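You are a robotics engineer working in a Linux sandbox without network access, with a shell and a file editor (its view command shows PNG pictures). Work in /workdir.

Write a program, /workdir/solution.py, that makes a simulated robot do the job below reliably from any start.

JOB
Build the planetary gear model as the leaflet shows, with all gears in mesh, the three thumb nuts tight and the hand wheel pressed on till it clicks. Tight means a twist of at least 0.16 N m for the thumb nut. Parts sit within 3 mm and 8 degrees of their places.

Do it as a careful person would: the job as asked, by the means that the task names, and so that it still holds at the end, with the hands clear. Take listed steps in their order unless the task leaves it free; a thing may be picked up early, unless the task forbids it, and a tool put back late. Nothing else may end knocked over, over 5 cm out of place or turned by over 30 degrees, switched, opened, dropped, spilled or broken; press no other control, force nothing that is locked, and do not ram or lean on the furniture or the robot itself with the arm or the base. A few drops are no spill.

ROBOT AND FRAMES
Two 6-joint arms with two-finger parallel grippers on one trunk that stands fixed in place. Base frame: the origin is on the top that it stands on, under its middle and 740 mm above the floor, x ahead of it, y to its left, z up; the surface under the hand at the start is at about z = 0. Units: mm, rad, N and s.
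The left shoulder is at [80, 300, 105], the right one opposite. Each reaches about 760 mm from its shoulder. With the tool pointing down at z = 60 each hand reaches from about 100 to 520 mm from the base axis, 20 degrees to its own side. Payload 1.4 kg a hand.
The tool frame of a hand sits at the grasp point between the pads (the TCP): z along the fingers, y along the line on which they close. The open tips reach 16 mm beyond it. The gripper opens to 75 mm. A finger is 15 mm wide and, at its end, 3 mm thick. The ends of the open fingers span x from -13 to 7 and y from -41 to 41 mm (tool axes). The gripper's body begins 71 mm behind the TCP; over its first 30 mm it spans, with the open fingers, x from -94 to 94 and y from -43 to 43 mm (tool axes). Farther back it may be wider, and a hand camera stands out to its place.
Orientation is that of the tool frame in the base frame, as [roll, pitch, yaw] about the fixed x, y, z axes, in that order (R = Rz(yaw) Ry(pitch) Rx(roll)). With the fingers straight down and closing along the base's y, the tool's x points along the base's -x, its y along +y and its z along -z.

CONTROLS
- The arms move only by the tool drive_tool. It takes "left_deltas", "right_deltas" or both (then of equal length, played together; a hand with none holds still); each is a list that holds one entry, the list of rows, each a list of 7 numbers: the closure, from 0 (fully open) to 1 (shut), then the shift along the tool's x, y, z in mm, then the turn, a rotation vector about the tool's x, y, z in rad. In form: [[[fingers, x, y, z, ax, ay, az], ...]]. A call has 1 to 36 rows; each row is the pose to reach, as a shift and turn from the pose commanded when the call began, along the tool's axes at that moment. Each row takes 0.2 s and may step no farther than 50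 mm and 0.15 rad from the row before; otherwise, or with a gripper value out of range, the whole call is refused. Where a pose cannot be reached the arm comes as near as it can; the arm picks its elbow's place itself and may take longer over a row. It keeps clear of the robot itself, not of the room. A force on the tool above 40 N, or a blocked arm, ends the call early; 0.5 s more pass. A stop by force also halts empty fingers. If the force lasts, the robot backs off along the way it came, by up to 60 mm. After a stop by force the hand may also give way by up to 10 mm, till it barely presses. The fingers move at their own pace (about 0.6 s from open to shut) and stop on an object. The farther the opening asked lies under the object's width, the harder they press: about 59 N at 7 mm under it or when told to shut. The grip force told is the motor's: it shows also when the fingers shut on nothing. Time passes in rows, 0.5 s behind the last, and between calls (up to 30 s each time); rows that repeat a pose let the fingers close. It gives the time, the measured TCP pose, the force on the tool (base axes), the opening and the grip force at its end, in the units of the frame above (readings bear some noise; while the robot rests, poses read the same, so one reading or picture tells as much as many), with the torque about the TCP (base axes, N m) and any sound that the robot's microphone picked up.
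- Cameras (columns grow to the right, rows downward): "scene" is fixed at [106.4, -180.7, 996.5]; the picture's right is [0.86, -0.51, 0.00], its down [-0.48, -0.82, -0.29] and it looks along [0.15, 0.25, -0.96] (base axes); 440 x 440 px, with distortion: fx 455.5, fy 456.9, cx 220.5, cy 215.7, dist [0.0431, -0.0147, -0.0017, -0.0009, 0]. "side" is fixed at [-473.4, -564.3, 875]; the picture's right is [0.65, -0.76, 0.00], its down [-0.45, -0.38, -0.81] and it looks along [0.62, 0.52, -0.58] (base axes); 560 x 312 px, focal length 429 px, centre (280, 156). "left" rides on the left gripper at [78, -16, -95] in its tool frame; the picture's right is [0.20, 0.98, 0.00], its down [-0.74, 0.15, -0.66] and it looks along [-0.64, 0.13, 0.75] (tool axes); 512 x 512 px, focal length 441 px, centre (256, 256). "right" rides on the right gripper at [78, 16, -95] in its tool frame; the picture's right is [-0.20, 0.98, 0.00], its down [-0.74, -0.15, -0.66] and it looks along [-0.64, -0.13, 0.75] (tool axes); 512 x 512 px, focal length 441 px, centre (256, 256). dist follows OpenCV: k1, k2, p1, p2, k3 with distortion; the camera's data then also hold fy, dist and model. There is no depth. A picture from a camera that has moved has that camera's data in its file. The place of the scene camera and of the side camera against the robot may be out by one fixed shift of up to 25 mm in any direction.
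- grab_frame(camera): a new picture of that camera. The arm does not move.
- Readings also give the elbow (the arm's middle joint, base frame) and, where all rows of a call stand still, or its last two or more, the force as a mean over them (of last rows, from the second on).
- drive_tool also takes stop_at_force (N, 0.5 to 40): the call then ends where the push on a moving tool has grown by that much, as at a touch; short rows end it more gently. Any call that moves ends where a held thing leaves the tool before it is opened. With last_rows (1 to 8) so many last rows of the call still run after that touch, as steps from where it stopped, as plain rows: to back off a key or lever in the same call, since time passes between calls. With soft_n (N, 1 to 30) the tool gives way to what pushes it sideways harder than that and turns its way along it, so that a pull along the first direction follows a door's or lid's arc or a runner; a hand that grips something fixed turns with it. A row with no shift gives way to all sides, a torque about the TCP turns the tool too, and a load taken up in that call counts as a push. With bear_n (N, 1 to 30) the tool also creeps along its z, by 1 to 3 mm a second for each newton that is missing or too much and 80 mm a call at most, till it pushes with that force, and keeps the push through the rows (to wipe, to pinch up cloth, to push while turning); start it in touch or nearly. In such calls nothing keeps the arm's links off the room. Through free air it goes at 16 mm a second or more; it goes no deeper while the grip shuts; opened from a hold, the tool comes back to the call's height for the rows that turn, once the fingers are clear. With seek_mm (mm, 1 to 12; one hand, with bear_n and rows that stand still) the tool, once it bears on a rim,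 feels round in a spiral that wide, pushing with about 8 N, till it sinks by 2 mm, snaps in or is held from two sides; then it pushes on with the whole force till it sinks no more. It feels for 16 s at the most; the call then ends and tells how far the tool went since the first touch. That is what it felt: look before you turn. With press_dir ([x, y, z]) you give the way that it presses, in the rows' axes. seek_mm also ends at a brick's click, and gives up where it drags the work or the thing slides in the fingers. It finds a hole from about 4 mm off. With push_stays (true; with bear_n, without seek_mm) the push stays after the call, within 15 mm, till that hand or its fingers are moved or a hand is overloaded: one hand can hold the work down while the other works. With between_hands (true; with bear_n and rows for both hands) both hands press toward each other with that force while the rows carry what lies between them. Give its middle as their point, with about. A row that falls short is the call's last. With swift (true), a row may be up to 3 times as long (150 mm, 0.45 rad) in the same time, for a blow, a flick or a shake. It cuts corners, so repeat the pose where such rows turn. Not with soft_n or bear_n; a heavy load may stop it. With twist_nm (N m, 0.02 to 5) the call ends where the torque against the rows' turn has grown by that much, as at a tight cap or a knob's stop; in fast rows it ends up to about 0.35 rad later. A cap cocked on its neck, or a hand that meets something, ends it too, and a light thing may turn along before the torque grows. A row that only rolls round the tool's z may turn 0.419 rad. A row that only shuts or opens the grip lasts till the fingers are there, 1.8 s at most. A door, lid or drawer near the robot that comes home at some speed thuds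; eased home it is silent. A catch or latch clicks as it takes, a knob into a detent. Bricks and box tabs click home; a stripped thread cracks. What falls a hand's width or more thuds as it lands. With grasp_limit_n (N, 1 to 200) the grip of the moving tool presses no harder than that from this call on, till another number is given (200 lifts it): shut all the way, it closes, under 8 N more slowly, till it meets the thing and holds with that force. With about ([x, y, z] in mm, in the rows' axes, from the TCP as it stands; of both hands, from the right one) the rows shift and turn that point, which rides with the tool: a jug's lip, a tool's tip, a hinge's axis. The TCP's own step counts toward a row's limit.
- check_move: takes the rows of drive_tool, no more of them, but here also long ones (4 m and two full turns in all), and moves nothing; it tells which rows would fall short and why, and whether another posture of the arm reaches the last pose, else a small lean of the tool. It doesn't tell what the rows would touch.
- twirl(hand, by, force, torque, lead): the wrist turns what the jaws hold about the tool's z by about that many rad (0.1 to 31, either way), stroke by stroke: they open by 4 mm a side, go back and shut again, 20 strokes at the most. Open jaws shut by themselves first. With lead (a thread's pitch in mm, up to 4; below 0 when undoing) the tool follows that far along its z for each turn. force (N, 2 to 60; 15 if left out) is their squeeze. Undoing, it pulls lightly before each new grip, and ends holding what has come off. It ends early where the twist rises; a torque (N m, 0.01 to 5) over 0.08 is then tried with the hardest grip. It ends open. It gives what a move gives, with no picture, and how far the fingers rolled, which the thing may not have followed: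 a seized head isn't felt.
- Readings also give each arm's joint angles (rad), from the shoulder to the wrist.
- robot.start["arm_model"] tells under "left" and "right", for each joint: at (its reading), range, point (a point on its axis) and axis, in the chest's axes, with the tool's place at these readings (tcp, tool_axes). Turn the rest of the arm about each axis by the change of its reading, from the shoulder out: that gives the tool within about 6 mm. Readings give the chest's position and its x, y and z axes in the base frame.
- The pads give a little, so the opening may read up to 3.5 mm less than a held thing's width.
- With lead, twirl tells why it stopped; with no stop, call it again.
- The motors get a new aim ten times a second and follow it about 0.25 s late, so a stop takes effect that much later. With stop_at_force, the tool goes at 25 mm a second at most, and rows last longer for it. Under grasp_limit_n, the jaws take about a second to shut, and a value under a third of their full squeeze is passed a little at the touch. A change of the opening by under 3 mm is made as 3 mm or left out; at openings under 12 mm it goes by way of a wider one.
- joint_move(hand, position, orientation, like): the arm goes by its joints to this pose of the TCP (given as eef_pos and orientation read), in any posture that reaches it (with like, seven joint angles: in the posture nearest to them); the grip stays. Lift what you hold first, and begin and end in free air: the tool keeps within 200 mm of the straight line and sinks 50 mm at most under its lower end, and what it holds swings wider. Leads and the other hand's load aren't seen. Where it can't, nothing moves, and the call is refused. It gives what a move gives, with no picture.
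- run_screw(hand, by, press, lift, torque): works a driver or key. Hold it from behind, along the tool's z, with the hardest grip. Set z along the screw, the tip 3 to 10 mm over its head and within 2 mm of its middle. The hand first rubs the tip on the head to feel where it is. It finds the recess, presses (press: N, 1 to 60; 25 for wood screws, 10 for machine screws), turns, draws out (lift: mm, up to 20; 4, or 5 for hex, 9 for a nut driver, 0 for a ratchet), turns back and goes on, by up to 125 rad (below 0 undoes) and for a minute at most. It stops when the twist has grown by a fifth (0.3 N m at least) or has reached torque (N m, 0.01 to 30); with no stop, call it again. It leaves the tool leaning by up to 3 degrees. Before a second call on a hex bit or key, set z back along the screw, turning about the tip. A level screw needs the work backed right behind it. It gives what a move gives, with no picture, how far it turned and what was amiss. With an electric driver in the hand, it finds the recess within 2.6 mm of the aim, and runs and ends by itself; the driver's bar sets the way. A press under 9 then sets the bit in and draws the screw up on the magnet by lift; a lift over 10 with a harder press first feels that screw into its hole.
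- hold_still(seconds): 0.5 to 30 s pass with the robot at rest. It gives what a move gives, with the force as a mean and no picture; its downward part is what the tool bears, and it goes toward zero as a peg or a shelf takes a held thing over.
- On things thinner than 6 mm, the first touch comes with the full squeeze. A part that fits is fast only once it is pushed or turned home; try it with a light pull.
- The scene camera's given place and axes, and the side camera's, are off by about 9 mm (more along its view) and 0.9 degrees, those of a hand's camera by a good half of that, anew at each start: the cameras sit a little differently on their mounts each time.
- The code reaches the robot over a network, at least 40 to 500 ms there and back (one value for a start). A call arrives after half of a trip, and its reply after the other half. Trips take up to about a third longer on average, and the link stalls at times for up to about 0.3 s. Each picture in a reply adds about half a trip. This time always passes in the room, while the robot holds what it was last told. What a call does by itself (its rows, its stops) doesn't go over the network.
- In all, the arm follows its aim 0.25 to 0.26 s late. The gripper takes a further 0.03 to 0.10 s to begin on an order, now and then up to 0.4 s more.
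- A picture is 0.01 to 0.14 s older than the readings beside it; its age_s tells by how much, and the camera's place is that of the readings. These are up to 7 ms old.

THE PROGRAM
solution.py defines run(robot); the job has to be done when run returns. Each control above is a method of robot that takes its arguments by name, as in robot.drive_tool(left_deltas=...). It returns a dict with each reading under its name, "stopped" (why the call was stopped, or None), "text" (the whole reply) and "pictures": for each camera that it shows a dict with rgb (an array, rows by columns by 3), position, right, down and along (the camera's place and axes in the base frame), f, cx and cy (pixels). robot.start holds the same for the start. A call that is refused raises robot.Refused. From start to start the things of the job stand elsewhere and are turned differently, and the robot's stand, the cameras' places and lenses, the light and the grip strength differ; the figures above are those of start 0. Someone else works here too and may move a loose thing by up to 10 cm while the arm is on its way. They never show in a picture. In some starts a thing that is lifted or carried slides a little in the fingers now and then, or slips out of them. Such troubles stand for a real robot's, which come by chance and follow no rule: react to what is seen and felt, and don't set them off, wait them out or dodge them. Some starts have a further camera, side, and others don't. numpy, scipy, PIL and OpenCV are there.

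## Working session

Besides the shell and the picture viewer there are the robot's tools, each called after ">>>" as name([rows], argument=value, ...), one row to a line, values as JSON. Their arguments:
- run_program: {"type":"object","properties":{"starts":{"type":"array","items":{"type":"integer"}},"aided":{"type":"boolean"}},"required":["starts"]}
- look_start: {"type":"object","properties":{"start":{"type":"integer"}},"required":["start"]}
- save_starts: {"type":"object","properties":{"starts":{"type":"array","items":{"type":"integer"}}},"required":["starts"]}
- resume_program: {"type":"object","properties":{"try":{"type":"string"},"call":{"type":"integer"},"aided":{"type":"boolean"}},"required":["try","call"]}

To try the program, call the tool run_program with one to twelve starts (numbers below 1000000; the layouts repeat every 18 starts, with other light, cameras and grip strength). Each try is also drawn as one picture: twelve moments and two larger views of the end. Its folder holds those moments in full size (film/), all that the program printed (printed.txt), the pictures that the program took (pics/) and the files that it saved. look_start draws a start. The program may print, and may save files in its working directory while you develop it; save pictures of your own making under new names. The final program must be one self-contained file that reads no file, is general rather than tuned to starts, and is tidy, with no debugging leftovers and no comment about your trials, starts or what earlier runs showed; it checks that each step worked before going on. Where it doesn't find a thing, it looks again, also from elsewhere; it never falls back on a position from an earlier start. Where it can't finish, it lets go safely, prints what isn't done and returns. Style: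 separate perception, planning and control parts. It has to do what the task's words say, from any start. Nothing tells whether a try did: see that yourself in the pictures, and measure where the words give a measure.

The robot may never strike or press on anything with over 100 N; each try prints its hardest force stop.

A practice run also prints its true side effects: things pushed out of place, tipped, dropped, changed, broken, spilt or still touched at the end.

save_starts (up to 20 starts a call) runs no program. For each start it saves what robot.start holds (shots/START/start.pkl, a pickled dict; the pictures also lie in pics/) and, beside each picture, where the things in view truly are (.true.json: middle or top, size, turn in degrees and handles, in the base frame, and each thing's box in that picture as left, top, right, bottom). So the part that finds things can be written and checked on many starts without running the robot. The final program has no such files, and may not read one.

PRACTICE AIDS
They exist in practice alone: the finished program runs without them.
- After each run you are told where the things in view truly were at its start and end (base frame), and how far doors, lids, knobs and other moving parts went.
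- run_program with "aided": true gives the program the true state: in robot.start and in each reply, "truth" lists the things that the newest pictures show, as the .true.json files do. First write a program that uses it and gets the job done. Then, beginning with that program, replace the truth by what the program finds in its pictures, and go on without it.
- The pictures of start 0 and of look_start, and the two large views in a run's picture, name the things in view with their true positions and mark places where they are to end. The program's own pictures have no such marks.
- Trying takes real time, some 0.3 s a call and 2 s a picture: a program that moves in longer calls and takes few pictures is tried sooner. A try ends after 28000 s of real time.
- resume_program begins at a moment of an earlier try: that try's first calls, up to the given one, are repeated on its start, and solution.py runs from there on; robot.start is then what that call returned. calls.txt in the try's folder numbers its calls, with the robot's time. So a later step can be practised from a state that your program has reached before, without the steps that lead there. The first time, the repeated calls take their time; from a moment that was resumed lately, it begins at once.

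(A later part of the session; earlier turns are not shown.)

```bash
cd /workdir && cat src/50*.py
```

```text
# ======================================================================
# Planning: the leaflet's steps, and how to take and carry each part
# ======================================================================

@dataclass(eq=False)
class Step:
    shape: Shape
    at: np.ndarray          # the part's seat, in the base's frame
    entry: float            # the height of its underside when it first meets its pin
    caught: float           # a height below which it has gone onto its pin
    name: str
    placed: np.ndarray = None       # the part's pose in the base's frame, once it is on its pin
    pinched: np.ndarray = field(default_factory=lambda: np.zeros(3))    # the line along which it was last held there
    clicked: bool = False
    presses: int = 0
    troubles: int = 0
    avoid: list = field(default_factory=list)       # grasps that have gone wrong

    @property
    def push_fit(self):
        return self.shape in (BEARING, WHEEL)

    @property
    def force(self):
        return 30.0 if self.push_fit else 4.0 if self.shape in (RING, NUT) else 7.0

    @property
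    def within(self):
        """How well the part has to be centred for it to go on."""
        return 0.45 if self.shape in (PLANET, RING, BRIDGE) else 0.7

    @property
    def rest(self):
        """The height to which a push brings the part."""
        return 46.9 if self.shape is NUT else self.at[2]


def leaflet():
    centre = [(np.zeros(3), "")]
    posts = [(p, f" on post {k + 1}") for k, p in enumerate(Base.posts)]
    steps = []
    for shape, places, z, entry, caught in (
            (SPACER, [(np.zeros(3), " on the centre pin")], 0, 28, 20), (SPACER, posts, 0, 51, 43), (BEARING, posts, 8, 51, 38),
            (SUN, centre, 8, 28, 20), (PLANET, posts, 8, 20, 11.5), (RING, centre, 0, 20, 8), (SLEEVE, posts, 15, 51, 43),
            (BRIDGE, centre, 33, 51, 40), (NUT, posts, 39, 51, 48.4), (WHEEL, centre, 44, 54, 50)):
        steps += [Step(shape, p + z * UP, entry, caught, shape.name + where) for p, where in places]
    return steps


def meshed(shape, seat, mounted):
    """A seat, turned as little as it takes for a gear's teeth to fall between those of its neighbours."""
    if shape not in (PLANET, RING):
        return seat
    turns = [PI / 12 - yaw_of(T) if s is SUN else yaw_of(T) for s, T in mounted if s is (SUN if shape is PLANET else PLANET)]
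    planet = np.angle(np.exp(12j * np.array(turns)).sum()) / 12
    wanted = planet if shape is PLANET else planet / 3 + PI / 36
    return seat @ pose(rz(wrap(wanted - yaw_of(seat), shape.period)))


# For each part: the width between the pads, and how high above its underside the fingertips end.
GRIPS = {SPACER: (18.0, 1.5), BEARING: (22.0, -1.5), SUN: (15.8, 22.0), PLANET: (40.0, 2.0), RING: (14.5, 7.0),
         SLEEVE: (13.0, 8.0), BRIDGE: (67.0, -1.5), NUT: (24.0, 4.9), WHEEL: (44.0, 12.5)}
FORKS = {PLANET: 22.0, BEARING: 12.5}       # flat parts, which may get cocked, and the opening with which they are pressed level
CLEAR = 92.0                # a height above everything on the table
WIDEST, SPARE = 75.0, 10.0   # the fingers' widest opening, and how much wider than a part they open for it
AT_NUT = 33.0               # the opening with which the fingers move round a nut
OFFSETS = (0.0, -3.5, 3.0)  # how far from the middle of the pads a round part may be taken

# Balls (x, y, z, radius) that cover the right gripper's body, and a finger, with y counted from its pad.
BODY_BALLS = np.array([(84, 18, -106, 16), (58, 0, -115, 20), (32, 0, -123, 22), (-46, 0, -109, 45), (-43, 0, -165, 39)]
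                      + [(x, y, -89, 18) for x in (-76, -44, -12) for y in (-25, 0, 25)])
FINGER_BALLS = np.array([(7 + s * (back - 7), y, TIP - up, 0)
                         for up, back, thick in ((0, -7, 3), (8, -13, 4.3), (16, -19, 5.6), (28, -30, 7.6), (40, -41, 12.5), (53, -53, 18))
                         for s in (0, 0.33, 0.67, 1) for y in (0, thick + s * (3 - thick))]
                        + [(-7, 11.5, -66, 16), (-25, 10, -66, 15), (-44, 9.5, -70, 15), (-60, 3, -60, 14), (-79, 0.5, -67, 22)])


def hand_balls(opening, side):
    fingers = [np.c_[on_finger(FINGER_BALLS[:, :3], s, opening), FINGER_BALLS[:, 3]] for s in (1, -1)]
    return np.vstack([*fingers, BODY_BALLS * (1, 1 if side == "right" else -1, 1, 1)])


class Bulk:
    """The room that an arm takes up at these joint angles, with a hand that is covered by these balls."""

    def __init__(self, linkage, u, hand):
        T, axes, (self.foot, self.shoulder, self.elbow, knuckle, wrist, _) = linkage.chain(u)
        self.end = np.r_[moved(T, hand), [(*knuckle, 50), (*wrist + 67 * axes[4] + (knuckle - wrist) / 6, 40)]]
        self.balls = np.r_[self.end, [(*self.elbow, 55), (*(self.elbow + knuckle) / 2, 40)]]

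    def own_gap(self):
        """How far the wrist and the hand keep from the arm's foot and upper link, and from the robot's mast."""
        points, ground = self.end[:, :3], self.foot * (1, 1, 0)
        gaps = [beyond(*(np.abs(points - ground) - (36, 113, 64)).T), to_segment(points, ground, ground + 60 * UP) - 47,
                norm(points - (self.foot + self.shoulder) / 2, axis=1) - 58, to_segment(points, self.shoulder, self.elbow) - 36,
                to_segment(points, (0, 0, 0), (0, 0, 65)) - 47, to_segment(points, (-4, 0, 98), (-201, 0, 500)) - 26]
        return (np.min(gaps, 0) - self.end[:, 3]).min()


def grasp_at(point, tips, heading, lean):
    """The pose of a tool whose pads close on the upright line through a point, with their tips at this height."""
    return pose(tool_axes(heading, lean), point + (tips + 4 + 5 * abs(np.sin(lean))) * UP) @ shift(0.5, 0, 4 - TIP)


def plain_grasps(shape, lean):
    """Poses of the tool, in the part's frame, in which it can hold the part; each with the width between the pads."""
    width, tips = GRIPS[shape]
    if shape is RING:
        places = [(58.75 * ray(a), a + s * PI / 2) for a in np.arange(0.5, 36, 2) * PI / 18 for s in (1, -1)]
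    elif shape is BRIDGE:
        places = [((47 - width / 2) * ray(a), a + s * PI / 2) for a in np.arange(3) * shape.period for s in (1, -1)]
    elif shape is PLANET:
        places = [(-1.5 * ray(a), a) for a in np.arange(0.5, 12) * PI / 6]
    else:
        places = [(np.zeros(3), a) for a in np.arange(24) * PI / 12]
    return [(grasp_at(point, tips, heading, lean), width) for point, heading in places]


def tooth_grasps(shape, lean):
    """Grasps off the middle of a gear, by the tips of two teeth, that will do to get it out of a tight place."""
    tip = Planet.tooth[1]
    return [(grasp_at((tip * np.sin(a) + 4) * ray(heading), 2.0, heading, lean), 2 * tip * np.cos(a) + 1)
            for a in (PI / 6, PI / 4) for heading in a + np.arange(12) * PI / 6 if shape in (SUN, PLANET)]


def fork_grasps(shape, lean):
    """Poses in which the tips of the open fingers bear on a part's top, one on each side of its pin."""
    tips = shift(-5.5 * np.sign(lean), 0, 1 - TIP)
    return [(pose(tool_axes(heading, lean), shape.height * UP) @ tips, FORKS[shape] - SPARE) for heading in np.arange(24) * PI / 12]


# The kinds of grasp and the leans of the fingers, in the order in which they are tried.
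STYLES = ((plain_grasps, (0.0, 0.2, 0.4, -0.2, -0.4, 0.6)), (plain_grasps, (0.1, -0.1, 0.3, -0.3, 0.5, -0.5)),
          (tooth_grasps, (0.0, -0.2, 0.2, -0.4)))


def on_nut(place, heading):
    """The pose of a tool that turns a nut. It leans, so that the wrist stays nearly over the post."""
    return pose(tool_axes(heading, 0.17), place + (GRIPS[NUT][1] + 4) * UP) @ shift(0.5, 0, 4 - TIP)


def slant(tool):
    """The angle between a tool's fingers and straight down."""
    return tilt_of(tool @ pose(POINTING_DOWN))


def cheapest(plans):
    """Those of these plans that can be carried out, the best first."""
    return sorted((plan for plan in plans if plan.cost < np.inf), key=lambda plan: plan.cost)


def tried(hand, tool, avoid):
    return any(side == hand.side and norm(to_twist(inverse(T) @ tool)[3:]) < 0.4 for side, T in avoid)


@dataclass
class Plan:
    hand: "Hand"
    shape: Shape
    grasp: np.ndarray       # the tool in the part's frame
    width: float            # of the part between the pads
    cost: float = 0.0
    goal: np.ndarray = None     # the part in the world, where it is to go
    relay: bool = False     # whether the goal is only a place on the table

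    def opening(self, spare=SPARE):
        return min(WIDEST, self.width + spare)

    def approach(self, T):
        """The way by which the open fingers come to the part at T, in its frame: its direction and its length."""
        if slant(self.grasp) < 0.65:
            return UP, self.shape.height - GRIPS[self.shape][1]
        return T[2, :3], self.shape.radius + 4


class Planner:
    def __init__(self, scene, hands):
        self.scene, self.hands = scene, hands
        self.heights, self.tubes = None, []

    def refresh(self, but=None):
        """Takes note of where things stand now."""
        scene = self.scene
        self.heights = scene.floor.heights()
        self.tubes = []
        for shape, T in scene.bodies(but):
            lean = np.sin(tilt_of(T))
            for x, y, inner, outer, z0, z1 in shape.tubes():
                outer += (z1 - z0) * lean / 2 + (2.5 if shape in (PLANET, SUN) else 0)
                middle = apply(T, (x, y, (z0 + z1) / 2))
                self.tubes.append((*middle[:2], inner, outer, 0, middle[2] + (z1 - z0) / 2 + outer * lean + shape.crank))

    def floor(self, points):
        on_base = (np.abs(apply(inverse(self.scene.base.pose), points)[:, :2]) < Base.radius + 1).all(1)
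        return np.where(on_base, Base.levels[0], self.scene.floor.at(self.heights, points))

    def clearance(self, hand, tool, opening):
        """How near a hand comes to other things when it goes straight down to this pose."""
        balls = moved(tool, hand_balls(opening, hand.side))
        heights = balls[:, 2] - balls[:, 3] - self.floor(balls[:, :3])
        if heights[apply(inverse(tool), balls[:, :3])[:, 2] < TIP - 1].min() < 1:
            return 0.0
        return min((to_tubes(balls, self.tubes) - balls[:, 3]).min(), heights[balls[:, 3] > 0].min() - 2)

    def headroom(self, tool, opening, level):
        """How far the fingertips stay above the table, the boards and the slate."""
        tips = [on_finger([(x, y, TIP) for x in (-7, 7) for y in (0, 3)], side, opening + 3) for side in (1, -1)]
        points = apply(tool, np.vstack(tips))
        floor = self.floor(points)
        return (points[:, 2] - (np.maximum(floor, 6) if level in (None, 6) else floor)).min()

    def strain(self, hand, tool, lifts, opening):
        """A cost of having the tool at this pose and at these heights above it; infinite if it cannot."""
        readings = [hand.arm.readings(shift(z=lift) @ tool) for lift in lifts]
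        margin = min(map(hand.linkage.margin, readings))
        if margin < 0.03 or tool[1, 3] * hand.inward > 135:
            return np.inf
        gap = min(hand.gap(u, opening) for u in readings)
        return np.inf if gap < 3 else 0.08 / margin + 0.15 * readings[-1][5] ** 2 + 12 / gap

    def crowding(self, hand, tool, opening):
        gap = self.clearance(hand, tool, opening)
        return np.inf if gap < 0.5 else 4 / gap

    def widest(self, plan, thing, tools):
        """The widest opening with which a hand can look at a part from these poses."""
        self.refresh(but=thing)
        for opening in np.arange(WIDEST, plan.opening(), -10):
            if all(self.strain(plan.hand, T, (0,), opening + 8) + self.crowding(plan.hand, T, opening + 8) < np.inf for T in tools):
                return opening
        return plan.opening()

    def rated(self, plan, T, lifts, spare=SPARE, bound=np.inf):
        """The cost of a plan with that of holding its part at T added; infinite if it would pass the bound."""
        tool, opening = T @ plan.grasp, plan.opening(spare)
        cost = plan.cost + self.strain(plan.hand, tool, lifts, opening)
        return cost + self.crowding(plan.hand, tool, opening) if cost < bound else np.inf

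    def picks(self, hand, thing, lean, avoid, grasps=plain_grasps):
        """Plans for a hand to take a part, the best first."""
        shape, plans = thing.shape, []
        by_round_side = grasps is plain_grasps and (shape is SUN or not shape.period)
        for offset, (grasp, width) in itertools.product(OFFSETS if by_round_side else (0.0,), grasps(shape, lean)):
            if offset and cheapest(plans)[3:]:
                break
            tool = thing.pose @ grasp @ shift(offset)
            raised = max(0.0, 1.2 - self.headroom(tool, min(WIDEST, width + SPARE), thing.level))
            if raised < 6 and slant(tool) < 0.7 and not tried(hand, tool, avoid):
                cost = 0.5 * (raised + abs(offset)) + 3 * abs(lean) + 2 * slant(tool) ** 2
                plan = Plan(hand, shape, shift(z=raised) @ grasp @ shift(offset), width, cost)
                plans.append(replace(plan, cost=self.rated(plan, thing.pose, (0, 45))))
        return cheapest(plans)

    def put(self, plan, seat, lift):
        """Completes a plan with the best turn of its part on a seat."""
        best, period = replace(plan, cost=np.inf), plan.shape.period
        for turn in np.arange(0, 2 * PI - 0.01, max(period, PI / 18) if period else PI / 12):
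            goal = seat @ pose(rz(turn))
            tool = goal @ plan.grasp
            if abs(wrap(bearing_of(-tool[:3, 0]) - bearing_of(tool[:3, 3] - plan.hand.linkage.foot))) < 2.2:
                cost = self.rated(plan, goal, (0, lift), 7, best.cost)
                best = replace(plan, cost=cost, goal=goal) if cost < best.cost else best
        return best

    def transfers(self, thing, seat, lift, avoid, grasps, leans):
        """Plans for one hand or the other to bring a part to a seat, the best first."""
        plans = []
        for hand, lean in itertools.product(self.hands, leans):
            for plan in self.picks(hand, thing, lean, avoid, grasps)[:4 if thing.shape in (RING, BRIDGE) else 1]:
                if not plans or plan.cost < plans[0].cost:
                    plans = cheapest([*plans, self.put(plan, seat, lift)])
        return plans

    def side_picks(self, hand, thing, avoid):
        """Plans to take a part that lies on its side or its top across its widest place, leaning toward the end that belongs up."""
        shape, plans = thing.shape, []
        body = PLANET if shape is SUN else shape
        middle, width = apply(thing.pose, body.middle), GRIPS[body][0]
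        flat = np.sin(tilt_of(thing.pose)) < 0.14
        ways = yaw_of(thing.pose) + np.arange(0.5, 12) * PI / 6 if flat else bearing_of(thing.pose[:3, 2]) + np.array([0, PI])
        for way, lean, offset in itertools.product(ways, (0.75, 0.68, 0.6, 0.4, 0.25, 0.1, -0.1, -0.25, -0.4, -0.52, -0.6), OFFSETS):
            tool = pose(tool_axes(way, lean), middle) @ shift(0.5 + offset, 0, 4 - TIP)
            raised = max(0.0, 1.0 - self.headroom(tool, width + SPARE, 0))
            grasp = inverse(thing.pose) @ shift(z=raised) @ tool
            if raised < 4 and not tried(hand, tool, avoid):
                plan = Plan(hand, shape, grasp, width, 0.5 * (raised + abs(offset)) + 8 * shape.askew(slant(grasp)), relay=True)
                plans.append(replace(plan, cost=self.rated(plan, thing.pose, (0, 45))))
        return cheapest(plans)

    def stand(self, plan):
        """Completes a plan with the best way to put its part on the table, as nearly upright as the grasp allows."""
        shape, places = plan.shape, [self.spare_place(plan.shape, hand) for hand in (plan.hand, None)]
        best, leans = replace(plan, cost=np.inf, goal=places[0]), (0, 0.2, 0.4, 0.6, 0.7, 0.78, -0.2, -0.4, -0.52, -0.6)
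        for place, heading, lean in itertools.product(places, np.arange(24) * PI / 12, leans):
            T = shape.centred(tool_axes(heading, lean) @ plan.grasp[:3, :3].T, place[:3, 3])
            T = shift(z=-min(shape.lowest(T), self.headroom(T @ plan.grasp, plan.opening(8), 0) - 2.5)) @ T
            cost = self.rated(replace(plan, cost=plan.cost + 10 * shape.askew(tilt_of(T))), T, (0, 30, 60), 8, best.cost)
            best = replace(plan, cost=cost, goal=T) if cost < best.cost else best
        return best

    def spare_place(self, shape, hand=None):
        """A bare place on the table, between the arms or else in front of this hand."""
        floor = self.scene.floor
        ideal = np.array([200.0, 0.0]) if hand is None else hand.linkage.foot[:2] * (1, 0.6) + (170, 0)
        points = floor.points[::2, ::2].reshape(-1, 3)
        points = points[(np.abs(points[:, :2] - ideal - (15, 0)) < 112).all(1)]
        room = floor.at(floor.room(), points)
        for x, y, _, outer, *_ in self.tubes:
            room = np.minimum(room, np.hypot(points[:, 0] - x, points[:, 1] - y) - outer)
        room = np.minimum(room, np.abs(apply(inverse(self.scene.base.pose), points)[:, :2]).max(1) - Base.radius)
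        merit = np.minimum(room - shape.radius, 40) - 0.1 * np.abs(points[:, :2] - ideal).sum(1)
        return shift(*points[merit.argmax(), :2])

    def plan(self, step, seat, thing, avoid, grasps, leans):
        """Plans to bring a part to its seat: at once, or else first to a place that both hands reach. The best comes first."""
        self.refresh(but=thing)
        lift = max(step.entry, Base.post_top) + 12 - step.at[2]
        plans = self.transfers(thing, seat, lift, avoid, grasps, leans[:4]) if grasps is plain_grasps else []
        spare = self.spare_place(step.shape)
        if (not plans or plans[0].cost > 6) and norm(spare[:2, 3] - thing.position[:2]) > 70:
            plans += [replace(plan, cost=plan.cost + 4, relay=True) for plan in self.transfers(thing, spare, 30, avoid, grasps, leans)]
        if not plans and tilt_of(thing.pose) > 0.6 and thing.shape.radius < 30:
            plans = [self.stand(plan) for hand in self.hands for plan in self.side_picks(hand, thing, avoid)[:2]]
        return cheapest(plans)

    def put_aside(self, hand):
        """Where a hand can put down what it holds."""
        self.refresh()
        return self.stand(Plan(hand, hand.load.shape, inverse(hand.load.pose), hand.load.width, relay=True))

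    def regrips(self, step):
        """Plans to push on a part that is on its pin, the best first: with the fingers across where they were before."""
        self.refresh()
        thing, grasps = Thing(step.shape, self.scene.base.pose @ step.placed), fork_grasps if step.shape in FORKS else plain_grasps
        plans = [plan for hand in self.hands for lean in (0.0, 0.2, 0.4) for plan in self.picks(hand, thing, lean, [], grasps)]
        return cheapest(replace(plan, cost=plan.cost + 8 * ((thing.pose @ plan.grasp)[:3, 1] @ step.pinched) ** 2) for plan in plans)

    def stroke(self, place):
        """The hand that can turn a nut farthest at one go, and its headings from the first to the last."""
        strokes = []
        for hand in self.hands:
            headings = bearing_of(place - hand.linkage.foot) + np.arange(1.75, -1.8, -0.14)
            tools = [on_nut(place, heading) for heading in headings]
            margins = [hand.linkage.margin(hand.arm.readings(T)) if self.strain(hand, T, (0,), AT_NUT) < np.inf else 0 for T in tools]
            for _, run in itertools.groupby(zip(headings, margins), key=lambda item: item[1] > 0.08):
                run = np.array(list(run))
                run = run[max(0, len(run) - 22) // 2:][:22]
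                strokes += [(np.minimum(run[:, 1], 0.2).sum(), hand, run[:, 0])] * int(run[0, 1] > 0.08 and len(run) > 3)
        return max(strokes, key=lambda stroke: stroke[0], default=(0, None, None))[1:]
```

```bash
cd /workdir && cat src/70*.py && cat src/60*.py
```

```text
# ======================================================================
# Control: looking for things
# ======================================================================

class Scout:
    """Moves the hand cameras about to calibrate the arms and to find the parts."""

    FIND = ((200, 25), (200, 55), (300, 45), (300, 20), (120, 60), (200, 0), (330, 60), (260, 70), (330, 75))
    BASE_VIEWS = ((0, 0, 0, 90), (1.0, 0, 0, 90), (-1.0, 0, 0, 90), (-0.5, 0.3, 0.3, 130), (0.5, 0.3, -0.3, 130), (0, 0.35, 0, 170))
    SWEEP = ((340, 50), (340, 25), (340, 0), (320, -20), (220, -35), (220, 0), (220, 72), (120, 105), (120, 55), (120, 5), (120, -45))
    SPOTS = [np.array([x, y, 0.0]) for x in (110, 250, 390) for y in range(-520, 640, 145)]

    def __init__(self, scene, hands, steps):
        self.scene, self.hands, self.steps = scene, hands, steps
        self.swept = []         # the hands that have looked over their side of the table

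    def call(self, hand):
        """Has the other hand make room for this one."""
        for other in self.hands:
            if other is not hand:
                other.park()

    def nearest(self, point):
        hand = min(self.hands, key=lambda h: norm(point[:2] - h.linkage.foot[:2]))
        self.call(hand)
        return hand

    def needed(self, shape):
        return sum(step.shape is shape and step.placed is None for step in self.steps)

    def lacking(self):
        found = [t.shape for t in self.scene.parts if trust(t) > 0.25 and self.scene.missed(t) < 2]
        return {shape for shape in LOOKS if found.count(shape) < self.needed(shape)}

    def look(self, hand, parts=None, shaded=None):
        """Takes a picture and brings the map up to date with it."""
        view = hand.view()
        self.scene.observe(view, hand.carried(view), parts, shaded)
        hand.jitter = view.jitter
        return view

    def watch(self, hand):
        """Takes a picture in which the base should be seen where it is believed to be."""
        view, scene = self.look(hand, []), self.scene
        score = scene.base.scores.get(view.number, 1.0)
        if scene.base not in view.fits and score < 0.35 and not scene.refind_base(view, hand.carried(view)) and score < 0.2:
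            raise Trouble("the base is not where it was")
        hand.jitter = view.jitter
        return view

    def visit(self, hand, T):
        """Looks from a pose, if the hand can go there."""
        if T is None or not hand.can_go(T):
            return None
        hand.travel(T, within=np.inf)
        view = self.look(hand)
        view.picture.forget()
        return view

    def measure_camera(self, hand):
        """Measures the camera's place on the hand from the fingers, seen against several backgrounds."""
        pictures = []
        for reach, angle in ((220, 10), (140, 40), (140, 5), (200, 25)):
            hand.travel(hand.post(reach, angle), within=np.inf)
            pictures.append(Picture(hand.frame()))
        hand.arm.seen_mount = measure_mount(pictures, hand.side, hand.opening)
        hand.arm.set(hand.arm.x)

    def calibrate(self, hand):
        """Measures an arm's errors from views of the base. Tells whether it has found the base."""
        scene = self.scene
        self.call(hand)
        if not any(view.arm is hand.arm for view in scene.map.views):
            self.measure_camera(hand)
        places = [hand.lookout(scene.base.position, *view) for view in self.BASE_VIEWS] if scene.base else []
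        for T in places + [hand.post(*place) for place in self.FIND]:
            if hand.arm not in scene.greys:
                self.visit(hand, T)
        for view in self.BASE_VIEWS if hand.arm in scene.greys else ():
            self.visit(hand, hand.lookout(scene.base.position, *view))
        return hand.arm in scene.greys

    def measure_bench(self):
        room = self.scene.room
        room.place(self.scene.base.position)
        hand = self.nearest(room.bench[:3, 3])
        for turn in (0.3, 0.0, 0.6):
            view = self.visit(hand, hand.lookout(room.bench[:3, 3] - 25 * UP, turn, 0.3, distance=140))
            if view and room.find_bench(view):
                return

    def sweep(self, hand):
        for reach, angle in self.SWEEP:
            self.visit(hand, next(filter(hand.can_go, (hand.post(reach + more, angle) for more in (0, 20, 40, 60))), None))
        self.swept.append(hand)

    def survey(self):
        scene = self.scene
        for hand in self.hands * 2:
            if hand not in self.swept and self.calibrate(hand):
                self.sweep(hand)
        if len(self.swept) < len(self.hands):
            raise Trouble("a hand's camera does not find the base")
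        for view in scene.map.views:
            if view.arm in scene.greys:
                view.picture.balance = view.arm.balance
                scene.observe(view)
                scene.explore(view, LOOKS)
                view.picture.forget()
        scene.weed()
        scene.settle()
        self.measure_bench()
        self.confirm([t for t in scene.parts if trust(t) < 0.6 or tilt_of(t.pose) > 0.3])
        for thing in [t for t in scene.parts if t.level is None and trust(t) < 0.06 * len(t.scores)]:
            if thing in scene.parts:
                scene.discard(thing)
                self.search(thing.position)
        self.search()

    def confirm(self, things):
        """Looks at doubtful parts from two more sides, and from a third if they may have fallen over."""
        for thing in things:
            hand = self.nearest(thing.position)
            views = [self.visit(hand, hand.lookout(thing.position, turn)) for turn in (0.7, -0.7)]
            if thing.level is None or trust(thing) < 0.3 or thing.shape.tumble == PI:
                views.append(self.visit(hand, hand.lookout(thing.position, lean=-0.15, distance=75)))
                self.scene.reorient(thing, [view for view in views if view])
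        self.scene.weed()
        self.scene.settle()

    def search(self, near=None, turns=(0.0,)):
        """Looks round a point, and then all over the table, until no part is lacking."""
        scene = self.scene
        if near is None:
            coverage = scene.floor.coverage()
            spots = sorted(self.SPOTS, key=lambda spot: scene.floor.at(coverage, spot))
        else:
            near = near * (1, 1, 0)
            spots = [near, *(near + 80 * ray(k * PI / 2) for k in range(4)), *sorted(self.SPOTS, key=lambda spot: norm(spot - near))]
        for turn, spot in itertools.product(turns, spots):
            shapes, known = self.lacking(), scene.parts
            if not shapes:
                return
            hand = self.nearest(spot)
            view = self.visit(hand, hand.lookout(spot, turn))
            if view:
                for raised in (0, 22, 40) if norm(spot - scene.base.position) < 170 else (0,):
                    scene.explore(view, shapes, raised, tumbled=True)
                self.confirm([t for t in scene.parts if t not in known])

    def comb(self, shape):
        """Looks at the base from all round for a part that is hard to see on it or in its shadow."""
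        scene, views, known = self.scene, [], self.scene.parts
        for spot in apply(scene.base.pose, [60 * ray(k * PI / 2) for k in range(4)]):
            hand = self.nearest(spot)
            views += filter(None, (self.visit(hand, hand.lookout(spot, turn)) for turn in (-0.9, 0.0, 0.9)))
        scene.comb(views, shape)
        self.confirm([t for t in scene.parts if t not in known])

    def base_views(self, hand):
        """Views of the base from one side after another. If it has been moved, it is found again."""
        found = False
        for k in range(len(self.BASE_VIEWS) + len(self.FIND)):
            wide = k - len(self.BASE_VIEWS)
            T = hand.lookout(self.scene.base.position, *self.BASE_VIEWS[k]) if wide < 0 else hand.post(*self.FIND[wide])
            view = self.visit(hand, T)
            if view and (self.scene.base in view.fits or self.scene.refind_base(view, hand.carried(view), anywhere=True)):
                found = True
                yield view
        if not found:
            raise Trouble("the base is not to be found")

# ======================================================================
# Control: moving one hand
# ======================================================================

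class Trouble(Exception):
    """A step went wrong. The text says how; `place` is where a part went missing."""

    def __init__(self, text, place=None):
        super().__init__(text)
        self.place = place


class Hand:
    def __init__(self, robot, side):
        self.robot, self.side, self.room = robot, side, Room()
        start = robot.start
        self.linkage = Linkage(start["arm_model"][side], np.array(start["chest position"]))
        self.inward = -1 if side == "left" else 1
        self.u, self.slack, self.jitter = None, np.zeros(6), np.zeros(6)
        self.load, self.clicked = None, False
        self.offsets = [np.zeros(3)]    # how far the poses that come with pictures lie from the readings
        self.note(start)
        self.closure = float(np.clip(1 - self.opening / WIDEST, 0, 1))
        self.arm = ArmModel(self.linkage, side, measure_mount([Picture(start["pictures"][side])], side, self.opening))

    def note(self, reply, passed=()):
        """Takes in the readings of a reply; `passed` are the joint angles on the way there."""
        key = self.side + "_"
        self.told = np.array(reply[key + "eef_pos"])
        self.reading = pose(Rotation.from_euler("xyz", reply[key + "orientation"]).as_matrix(), self.told + np.median(self.offsets, 0))
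        self.opening, self.force = reply[key + "grip_width"], np.array(reply[key + "contact_force"])
        self.torque = np.array(reply[key + "wrist_torque"])
        self.stopped = reply.get("stopped")
        self.clicked |= any(word in str(reply.get("heard")) for word in ("snap", "click"))
        self.fell_short = any("out of reach" in name for name in reply)
        for u in [*passed, self.linkage.angles(self.reading)]:
            if u is not None:
                if self.u is not None:
                    self.slack = np.clip(self.slack + (u - self.u) / ArmModel.PLAY, -1, 1)
                self.u = u
        if self.load and self.opening < 0.6 * self.load.width:
            shape, self.load = self.load.shape, None
            raise Trouble(f"the {shape.name} has slipped from the fingers", self.tool[:3, 3])

    @property
    def tool(self):
        return self.arm.tool(self.u, self.slack) @ from_twist(self.jitter)

    def drive(self, rows, **options):
        """Plays rows of twists from the commanded pose."""
        rows = [[self.closure, *map(float, row)] for row in rows]
        return self.robot.drive_tool(**{self.side + "_deltas": [rows]}, **options)

    def follow(self, path, **options):
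        """Goes through poses, given as they would be read. Tells whether it got to the end."""
        longest = 0.44 if options.get("swift") else 0.148
        while path:
            path = self.straight(self.reading, path[0], 45) + path[1:]
            rows = np.array([to_twist(inverse(self.reading) @ T) for T in path[:36]])
            count = 1 + int(np.cumprod(norm(np.diff(rows[:, 3:], axis=0), axis=1) < longest).sum())
            reply = self.drive(rows[:count], **options)
            self.note(reply, [] if reply.get("stopped") else [self.linkage.angles(T) for T in path[:count - 1]])
            if self.stopped or self.fell_short:
                return False
            path = path[count:]
        return True

    def trace(self, poses, **options):
        """Goes through true poses that lie close together."""
        return self.follow([self.linkage.chain(self.aim(T))[0] for T in poses], **options)

    def aim(self, T):
        """The joint readings that put the tool at T."""
        T = T @ inverse(from_twist(self.jitter))
        u = self.arm.readings(T, self.slack)
        if u is not None:
            u = self.arm.readings(T, np.clip(self.slack + (u - self.u) / ArmModel.PLAY, -1, 1))
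        if self.linkage.margin(u) < -0.01:
            raise Trouble(f"the {self.side} hand cannot reach a pose")
        return u

    def gap(self, u, opening=None):
        """How far the arm keeps from the robot's body and the furniture at these joint readings: as read, and truly."""
        hand = hand_balls(self.opening if opening is None else opening, self.side)
        laden = np.r_[hand, np.pad(self.rim(), ((0, 0), (0, 1)))]
        read, true = Bulk(self.linkage, u, hand), Bulk(self.linkage, self.arm.angles(u), laden)
        return min(read.own_gap(), true.own_gap(), self.room.gap(moved(self.arm.stand, true.balls)))

    def straight(self, start, goal, step):
        move = to_twist(inverse(start) @ goal)
        n = int(max(norm(move[:3]) / step, norm(move[3:]) / 0.12)) + 1
        return [start @ from_twist(move * k / n) for k in range(1, n + 1)]

    def move(self, *goals, step=30.0, **options):
        """Goes in straight lines through true poses."""
        path = [self.reading]
        for T in goals:
            path += self.straight(path[-1], self.linkage.chain(self.aim(T))[0], step)
        if not self.follow(path[1:], **options) and self.stopped:
            raise Trouble(f"the {self.side} hand was stopped: {self.stopped}")

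    def settle(self, goal, within=0.6, tries=3):
        """Comes down onto a true pose. The joints stick, so each try ends with the same descent."""
        if norm(self.tool[:3, 3] - goal[:3, 3]) > 3:
            self.move(goal, step=6)
        for _ in range(tries):
            miss = self.tool[:3, 3] - goal[:3, 3]
            if norm(miss[:2]) < within and abs(miss[2]) < 2 * within:
                break
            self.move(*(shift(*0.3 * miss + z * UP) @ goal for z in (7, 7, 3.5, 0)))
        if norm(self.force) > 9 and norm(self.tool[:3, 3] - goal[:3, 3]) > 2.5:
            raise Trouble(f"the {self.side} hand has met something", goal[:3, 3])

    def way_down(self):
        """The direction, in the axes of the rows, in which the tool truly goes straight down."""
        way = (inverse(self.reading) @ self.linkage.chain(self.aim(shift(z=-20) @ self.tool))[0])[:3, 3]
        return [float(x) for x in way / norm(way)]

    def press(self, force, seconds):
        """Goes straight down until it pushes with this force."""
        self.note(self.drive(np.zeros((int(np.clip(5 * seconds, 5, 36)), 6)), bear_n=force, press_dir=self.way_down()))

    def rise(self, by):
        """Goes straight up by this much, or as far as the arm can."""
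        here = self.tool
        for z in np.arange(by, 4, -5):
            if self.linkage.margin(self.arm.readings(shift(z=z) @ here)) > 0.02:
                return self.move(shift(z=min(z, 10)) @ here, shift(z=z) @ here, step=12)

    def swing(self, start, goal):
        """A way between two joint readings along which the tool's height changes evenly."""
        ends = [self.linkage.chain(u)[0] for u in (start, goal)]
        for n in itertools.count(1):
            path = [self.linkage.chain(start + (goal - start) * s)[0] for s in np.linspace(0, 1, n + 1)]
            for T, z in zip(path, np.linspace(ends[0][2, 3], ends[1][2, 3], n + 1)):
                T[2, 3] = z
            steps = np.array([to_twist(inverse(a) @ b) for a, b in zip(path, path[1:])])
            if norm(steps[:, :3], axis=1).max() < 45 and norm(steps[:, 3:], axis=1).max() < 0.125:
                return path[1:]

    def rim(self):
        """Points round the underside of the part in the fingers, if there is one."""
        if not self.load:
            return np.zeros((0, 3))
        return apply(self.load.pose, arc(self.load.shape.radius, 0, self.load.shape.radius / 2)[:, :3])

    def underside(self):
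        """The lowest points of the fingers and of their load."""
        return np.r_[[(x, y, TIP) for x in (-7, 7) for y in (-41, 41)], self.rim()]

    def lowest(self, T):
        return apply(T, self.underside())[:, 2].min()

    def squeeze(self, path):
        """How much nearer to anything a way comes than it should."""
        stops = [u for u in map(self.linkage.angles, path) if u is not None]
        gaps = [self.gap(a + (b - a) * s) for a, b in zip(stops, stops[1:]) for s in (0, 1 / 3, 2 / 3)] + [self.gap(stops[-1])]
        return min(12, gaps[0], gaps[-1]) - min(gaps)

    def aloft(self, T):
        """A pose above T that is clear of everything, moved in or out, leaned and turned as far as the arm needs."""
        low, found = self.linkage.chain(self.aim(T))[0], []
        T = shift(y=-self.room.overlap(T[:3, 3], max(75, norm(self.underside(), axis=1).max() + 5))) @ T
        out = bearing_of(T[:3, 3] - self.linkage.foot)
        turns = (0.0, 0.25, -0.25) if abs(self.aim(T)[5]) > self.linkage.high[5] - 0.15 else (0.0,)
        changes = itertools.product(range(-90, 150, 10), np.arange(-0.4, 0.8, 0.1), turns)
        for back, lean, turn in sorted(changes, key=lambda c: np.abs(c) @ (1, 200, 200)):
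            above = pose(rz(out) @ ry(-lean) @ rz(turn - out) @ T[:3, :3], T[:3, 3] - back * ray(out))
            above[2, 3] += max(0.0, CLEAR - self.lowest(above))
            u = self.arm.readings(above)
            if self.linkage.margin(u) > 0.015:
                way = [low, *self.straight(low, self.linkage.chain(u)[0], 35)]
                found.append((self.squeeze(way) + max(0.0, 12 - self.gap(u, WIDEST)), above))
                if found[-1][0] < 1.5:
                    break
        if not found:
            raise Trouble(f"the {self.side} hand cannot rise from a pose")
        return min(found, key=lambda item: item[0])[1]

    def drawn(self, u, least, most):
        """Joint readings like these, with the tool's distance from the arm's foot brought within these bounds."""
        reach = norm(self.linkage.chain(u)[0][:2, 3] - self.linkage.foot[:2])
        if least <= reach <= most:
            return u
        return np.r_[self.aim(self.post(np.clip(reach, least, most), self.inward * np.degrees(u[0])))[:5], u[5]]

    def route(self, start, goal, attempt):
        """A swing between two joint readings, drawn in or out as far as it takes to pass, and more on later attempts."""
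        routes = []
        for bounds in ((0, np.inf), (0, 220), (200, 220), (160, 170), (260, 300), (0, 170 if self.load else 120))[2 * attempt:]:
            ends = [start, self.drawn(start, *bounds), self.drawn(goal, *bounds), goal]
            path = [T for a, b in zip(ends, ends[1:]) if a is not b for T in self.swing(a, b)]
            routes.append((self.squeeze([self.linkage.chain(start)[0], *path]), path))
            if routes[-1][0] < 1.5:
                break
        return min(routes, key=lambda item: item[0])[1]

    def travel(self, goal, within=8.0):
        """Rises, swings over, and comes down to a true pose."""
        for attempt in range(3):
            here, path = self.tool, [self.reading]
            self.jitter = np.zeros(6)
            if self.lowest(here) < CLEAR - 5:
                path += self.straight(path[-1], self.linkage.chain(self.aim(self.aloft(here)))[0], 35)
            low = self.lowest(goal) < CLEAR
            path += self.route(self.linkage.angles(path[-1]), self.aim(self.aloft(goal) if low else goal), attempt)
            if low:
                path += self.straight(path[-1], self.linkage.chain(self.aim(goal))[0], 20)
            if self.follow(path[1:]) or not self.stopped and norm(self.tool[:3, 3] - goal[:3, 3]) < within:
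                return
            if self.stopped:
                break
        raise Trouble(f"the {self.side} hand was stopped on its way: {self.stopped or 'out of reach'}")

    def grip(self, opening, force=200):
        self.closure = float(np.clip(1 - opening / WIDEST, 0, 1))
        self.note(self.drive([np.zeros(6)], grasp_limit_n=force))

    def spread(self, opening=WIDEST):
        """Sets the empty fingers to an opening; to open them, it first goes where there is room."""
        if opening > self.opening + 3 and (self.lowest(self.tool) < 65 or self.gap(self.u, opening) < 8):
            self.travel(self.aloft(self.tool), within=np.inf)
        if abs(opening - self.opening) > 3:
            self.grip(opening)

    def let_go(self, spare=8.0):
        self.load = None
        self.grip(self.opening + spare)

    def feel(self):
        self.note(self.robot.hold_still(seconds=0.6))

    def frame(self):
        return self.robot.grab_frame(camera=self.side)["pictures"][self.side]

    def view(self):
        picture = Picture(self.frame(), self.arm.balance)
        picture.mask_gripper(self.arm.mount, self.opening)
        reading = picture.reported @ inverse(nominal_mount(self.side))
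        self.offsets = self.offsets[-8:] + [reading[:3, 3] - self.told]
        u = self.linkage.angles(reading)
        if u is not None:
            self.u, self.reading = u, reading
        return View(self.arm, self.u, self.slack, picture)

    def carried(self, view):
        """The part in the fingers, if any, as a list of (shape, pose)."""
        return [(self.load.shape, view.tool @ self.load.pose)] if self.load else []

    def post(self, reach, angle):
        """A pose high above the table, at this distance from the arm's foot and this angle toward the other arm."""
        heading = self.inward * np.radians(angle)
        for height, lean in ((140, 0), (125, 0), (112, 0), (112, 0.1), (112, 0.2)):
            T = pose(tool_axes(heading, lean), (*(self.linkage.foot + reach * ray(heading))[:2], height))
            T[2, 3] += max(0.0, CLEAR - self.lowest(T))
            if self.linkage.margin(self.arm.readings(T)) > 0.07:
                break
        return T

    def can_go(self, T):
        u = self.arm.readings(T)
        return self.linkage.margin(u) > 0.06 and T[1, 3] * self.inward < 135 and self.gap(u) > 10

    def lookout(self, point, turn=0.0, lean=0.0, roll=0.0, distance=90.0):
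        """A pose, high above the table, from which the camera sees a point."""
        heading = bearing_of(point - self.linkage.foot)
        for back, more in sorted(itertools.product(range(-60, 250, 10), (0, 0.1, 0.2)), key=lambda c: abs(c[0]) + 550 * c[1]):
            R = rz(heading) @ ry(-more) @ tool_axes(turn, lean, roll)
            T = pose(R, point - R @ (-45, 0, distance) - back * ray(heading + turn / 2))
            T[2, 3] = max(T[2, 3], 115)
            if self.can_go(T) and norm(T[:2, 3] - self.linkage.foot[:2]) > 100:
                return T
        return None

    def park(self):
        if norm(self.tool[:3, 3] - self.post(170, -5)[:3, 3]) > 40:
            self.travel(self.post(170, -5), within=30)
```

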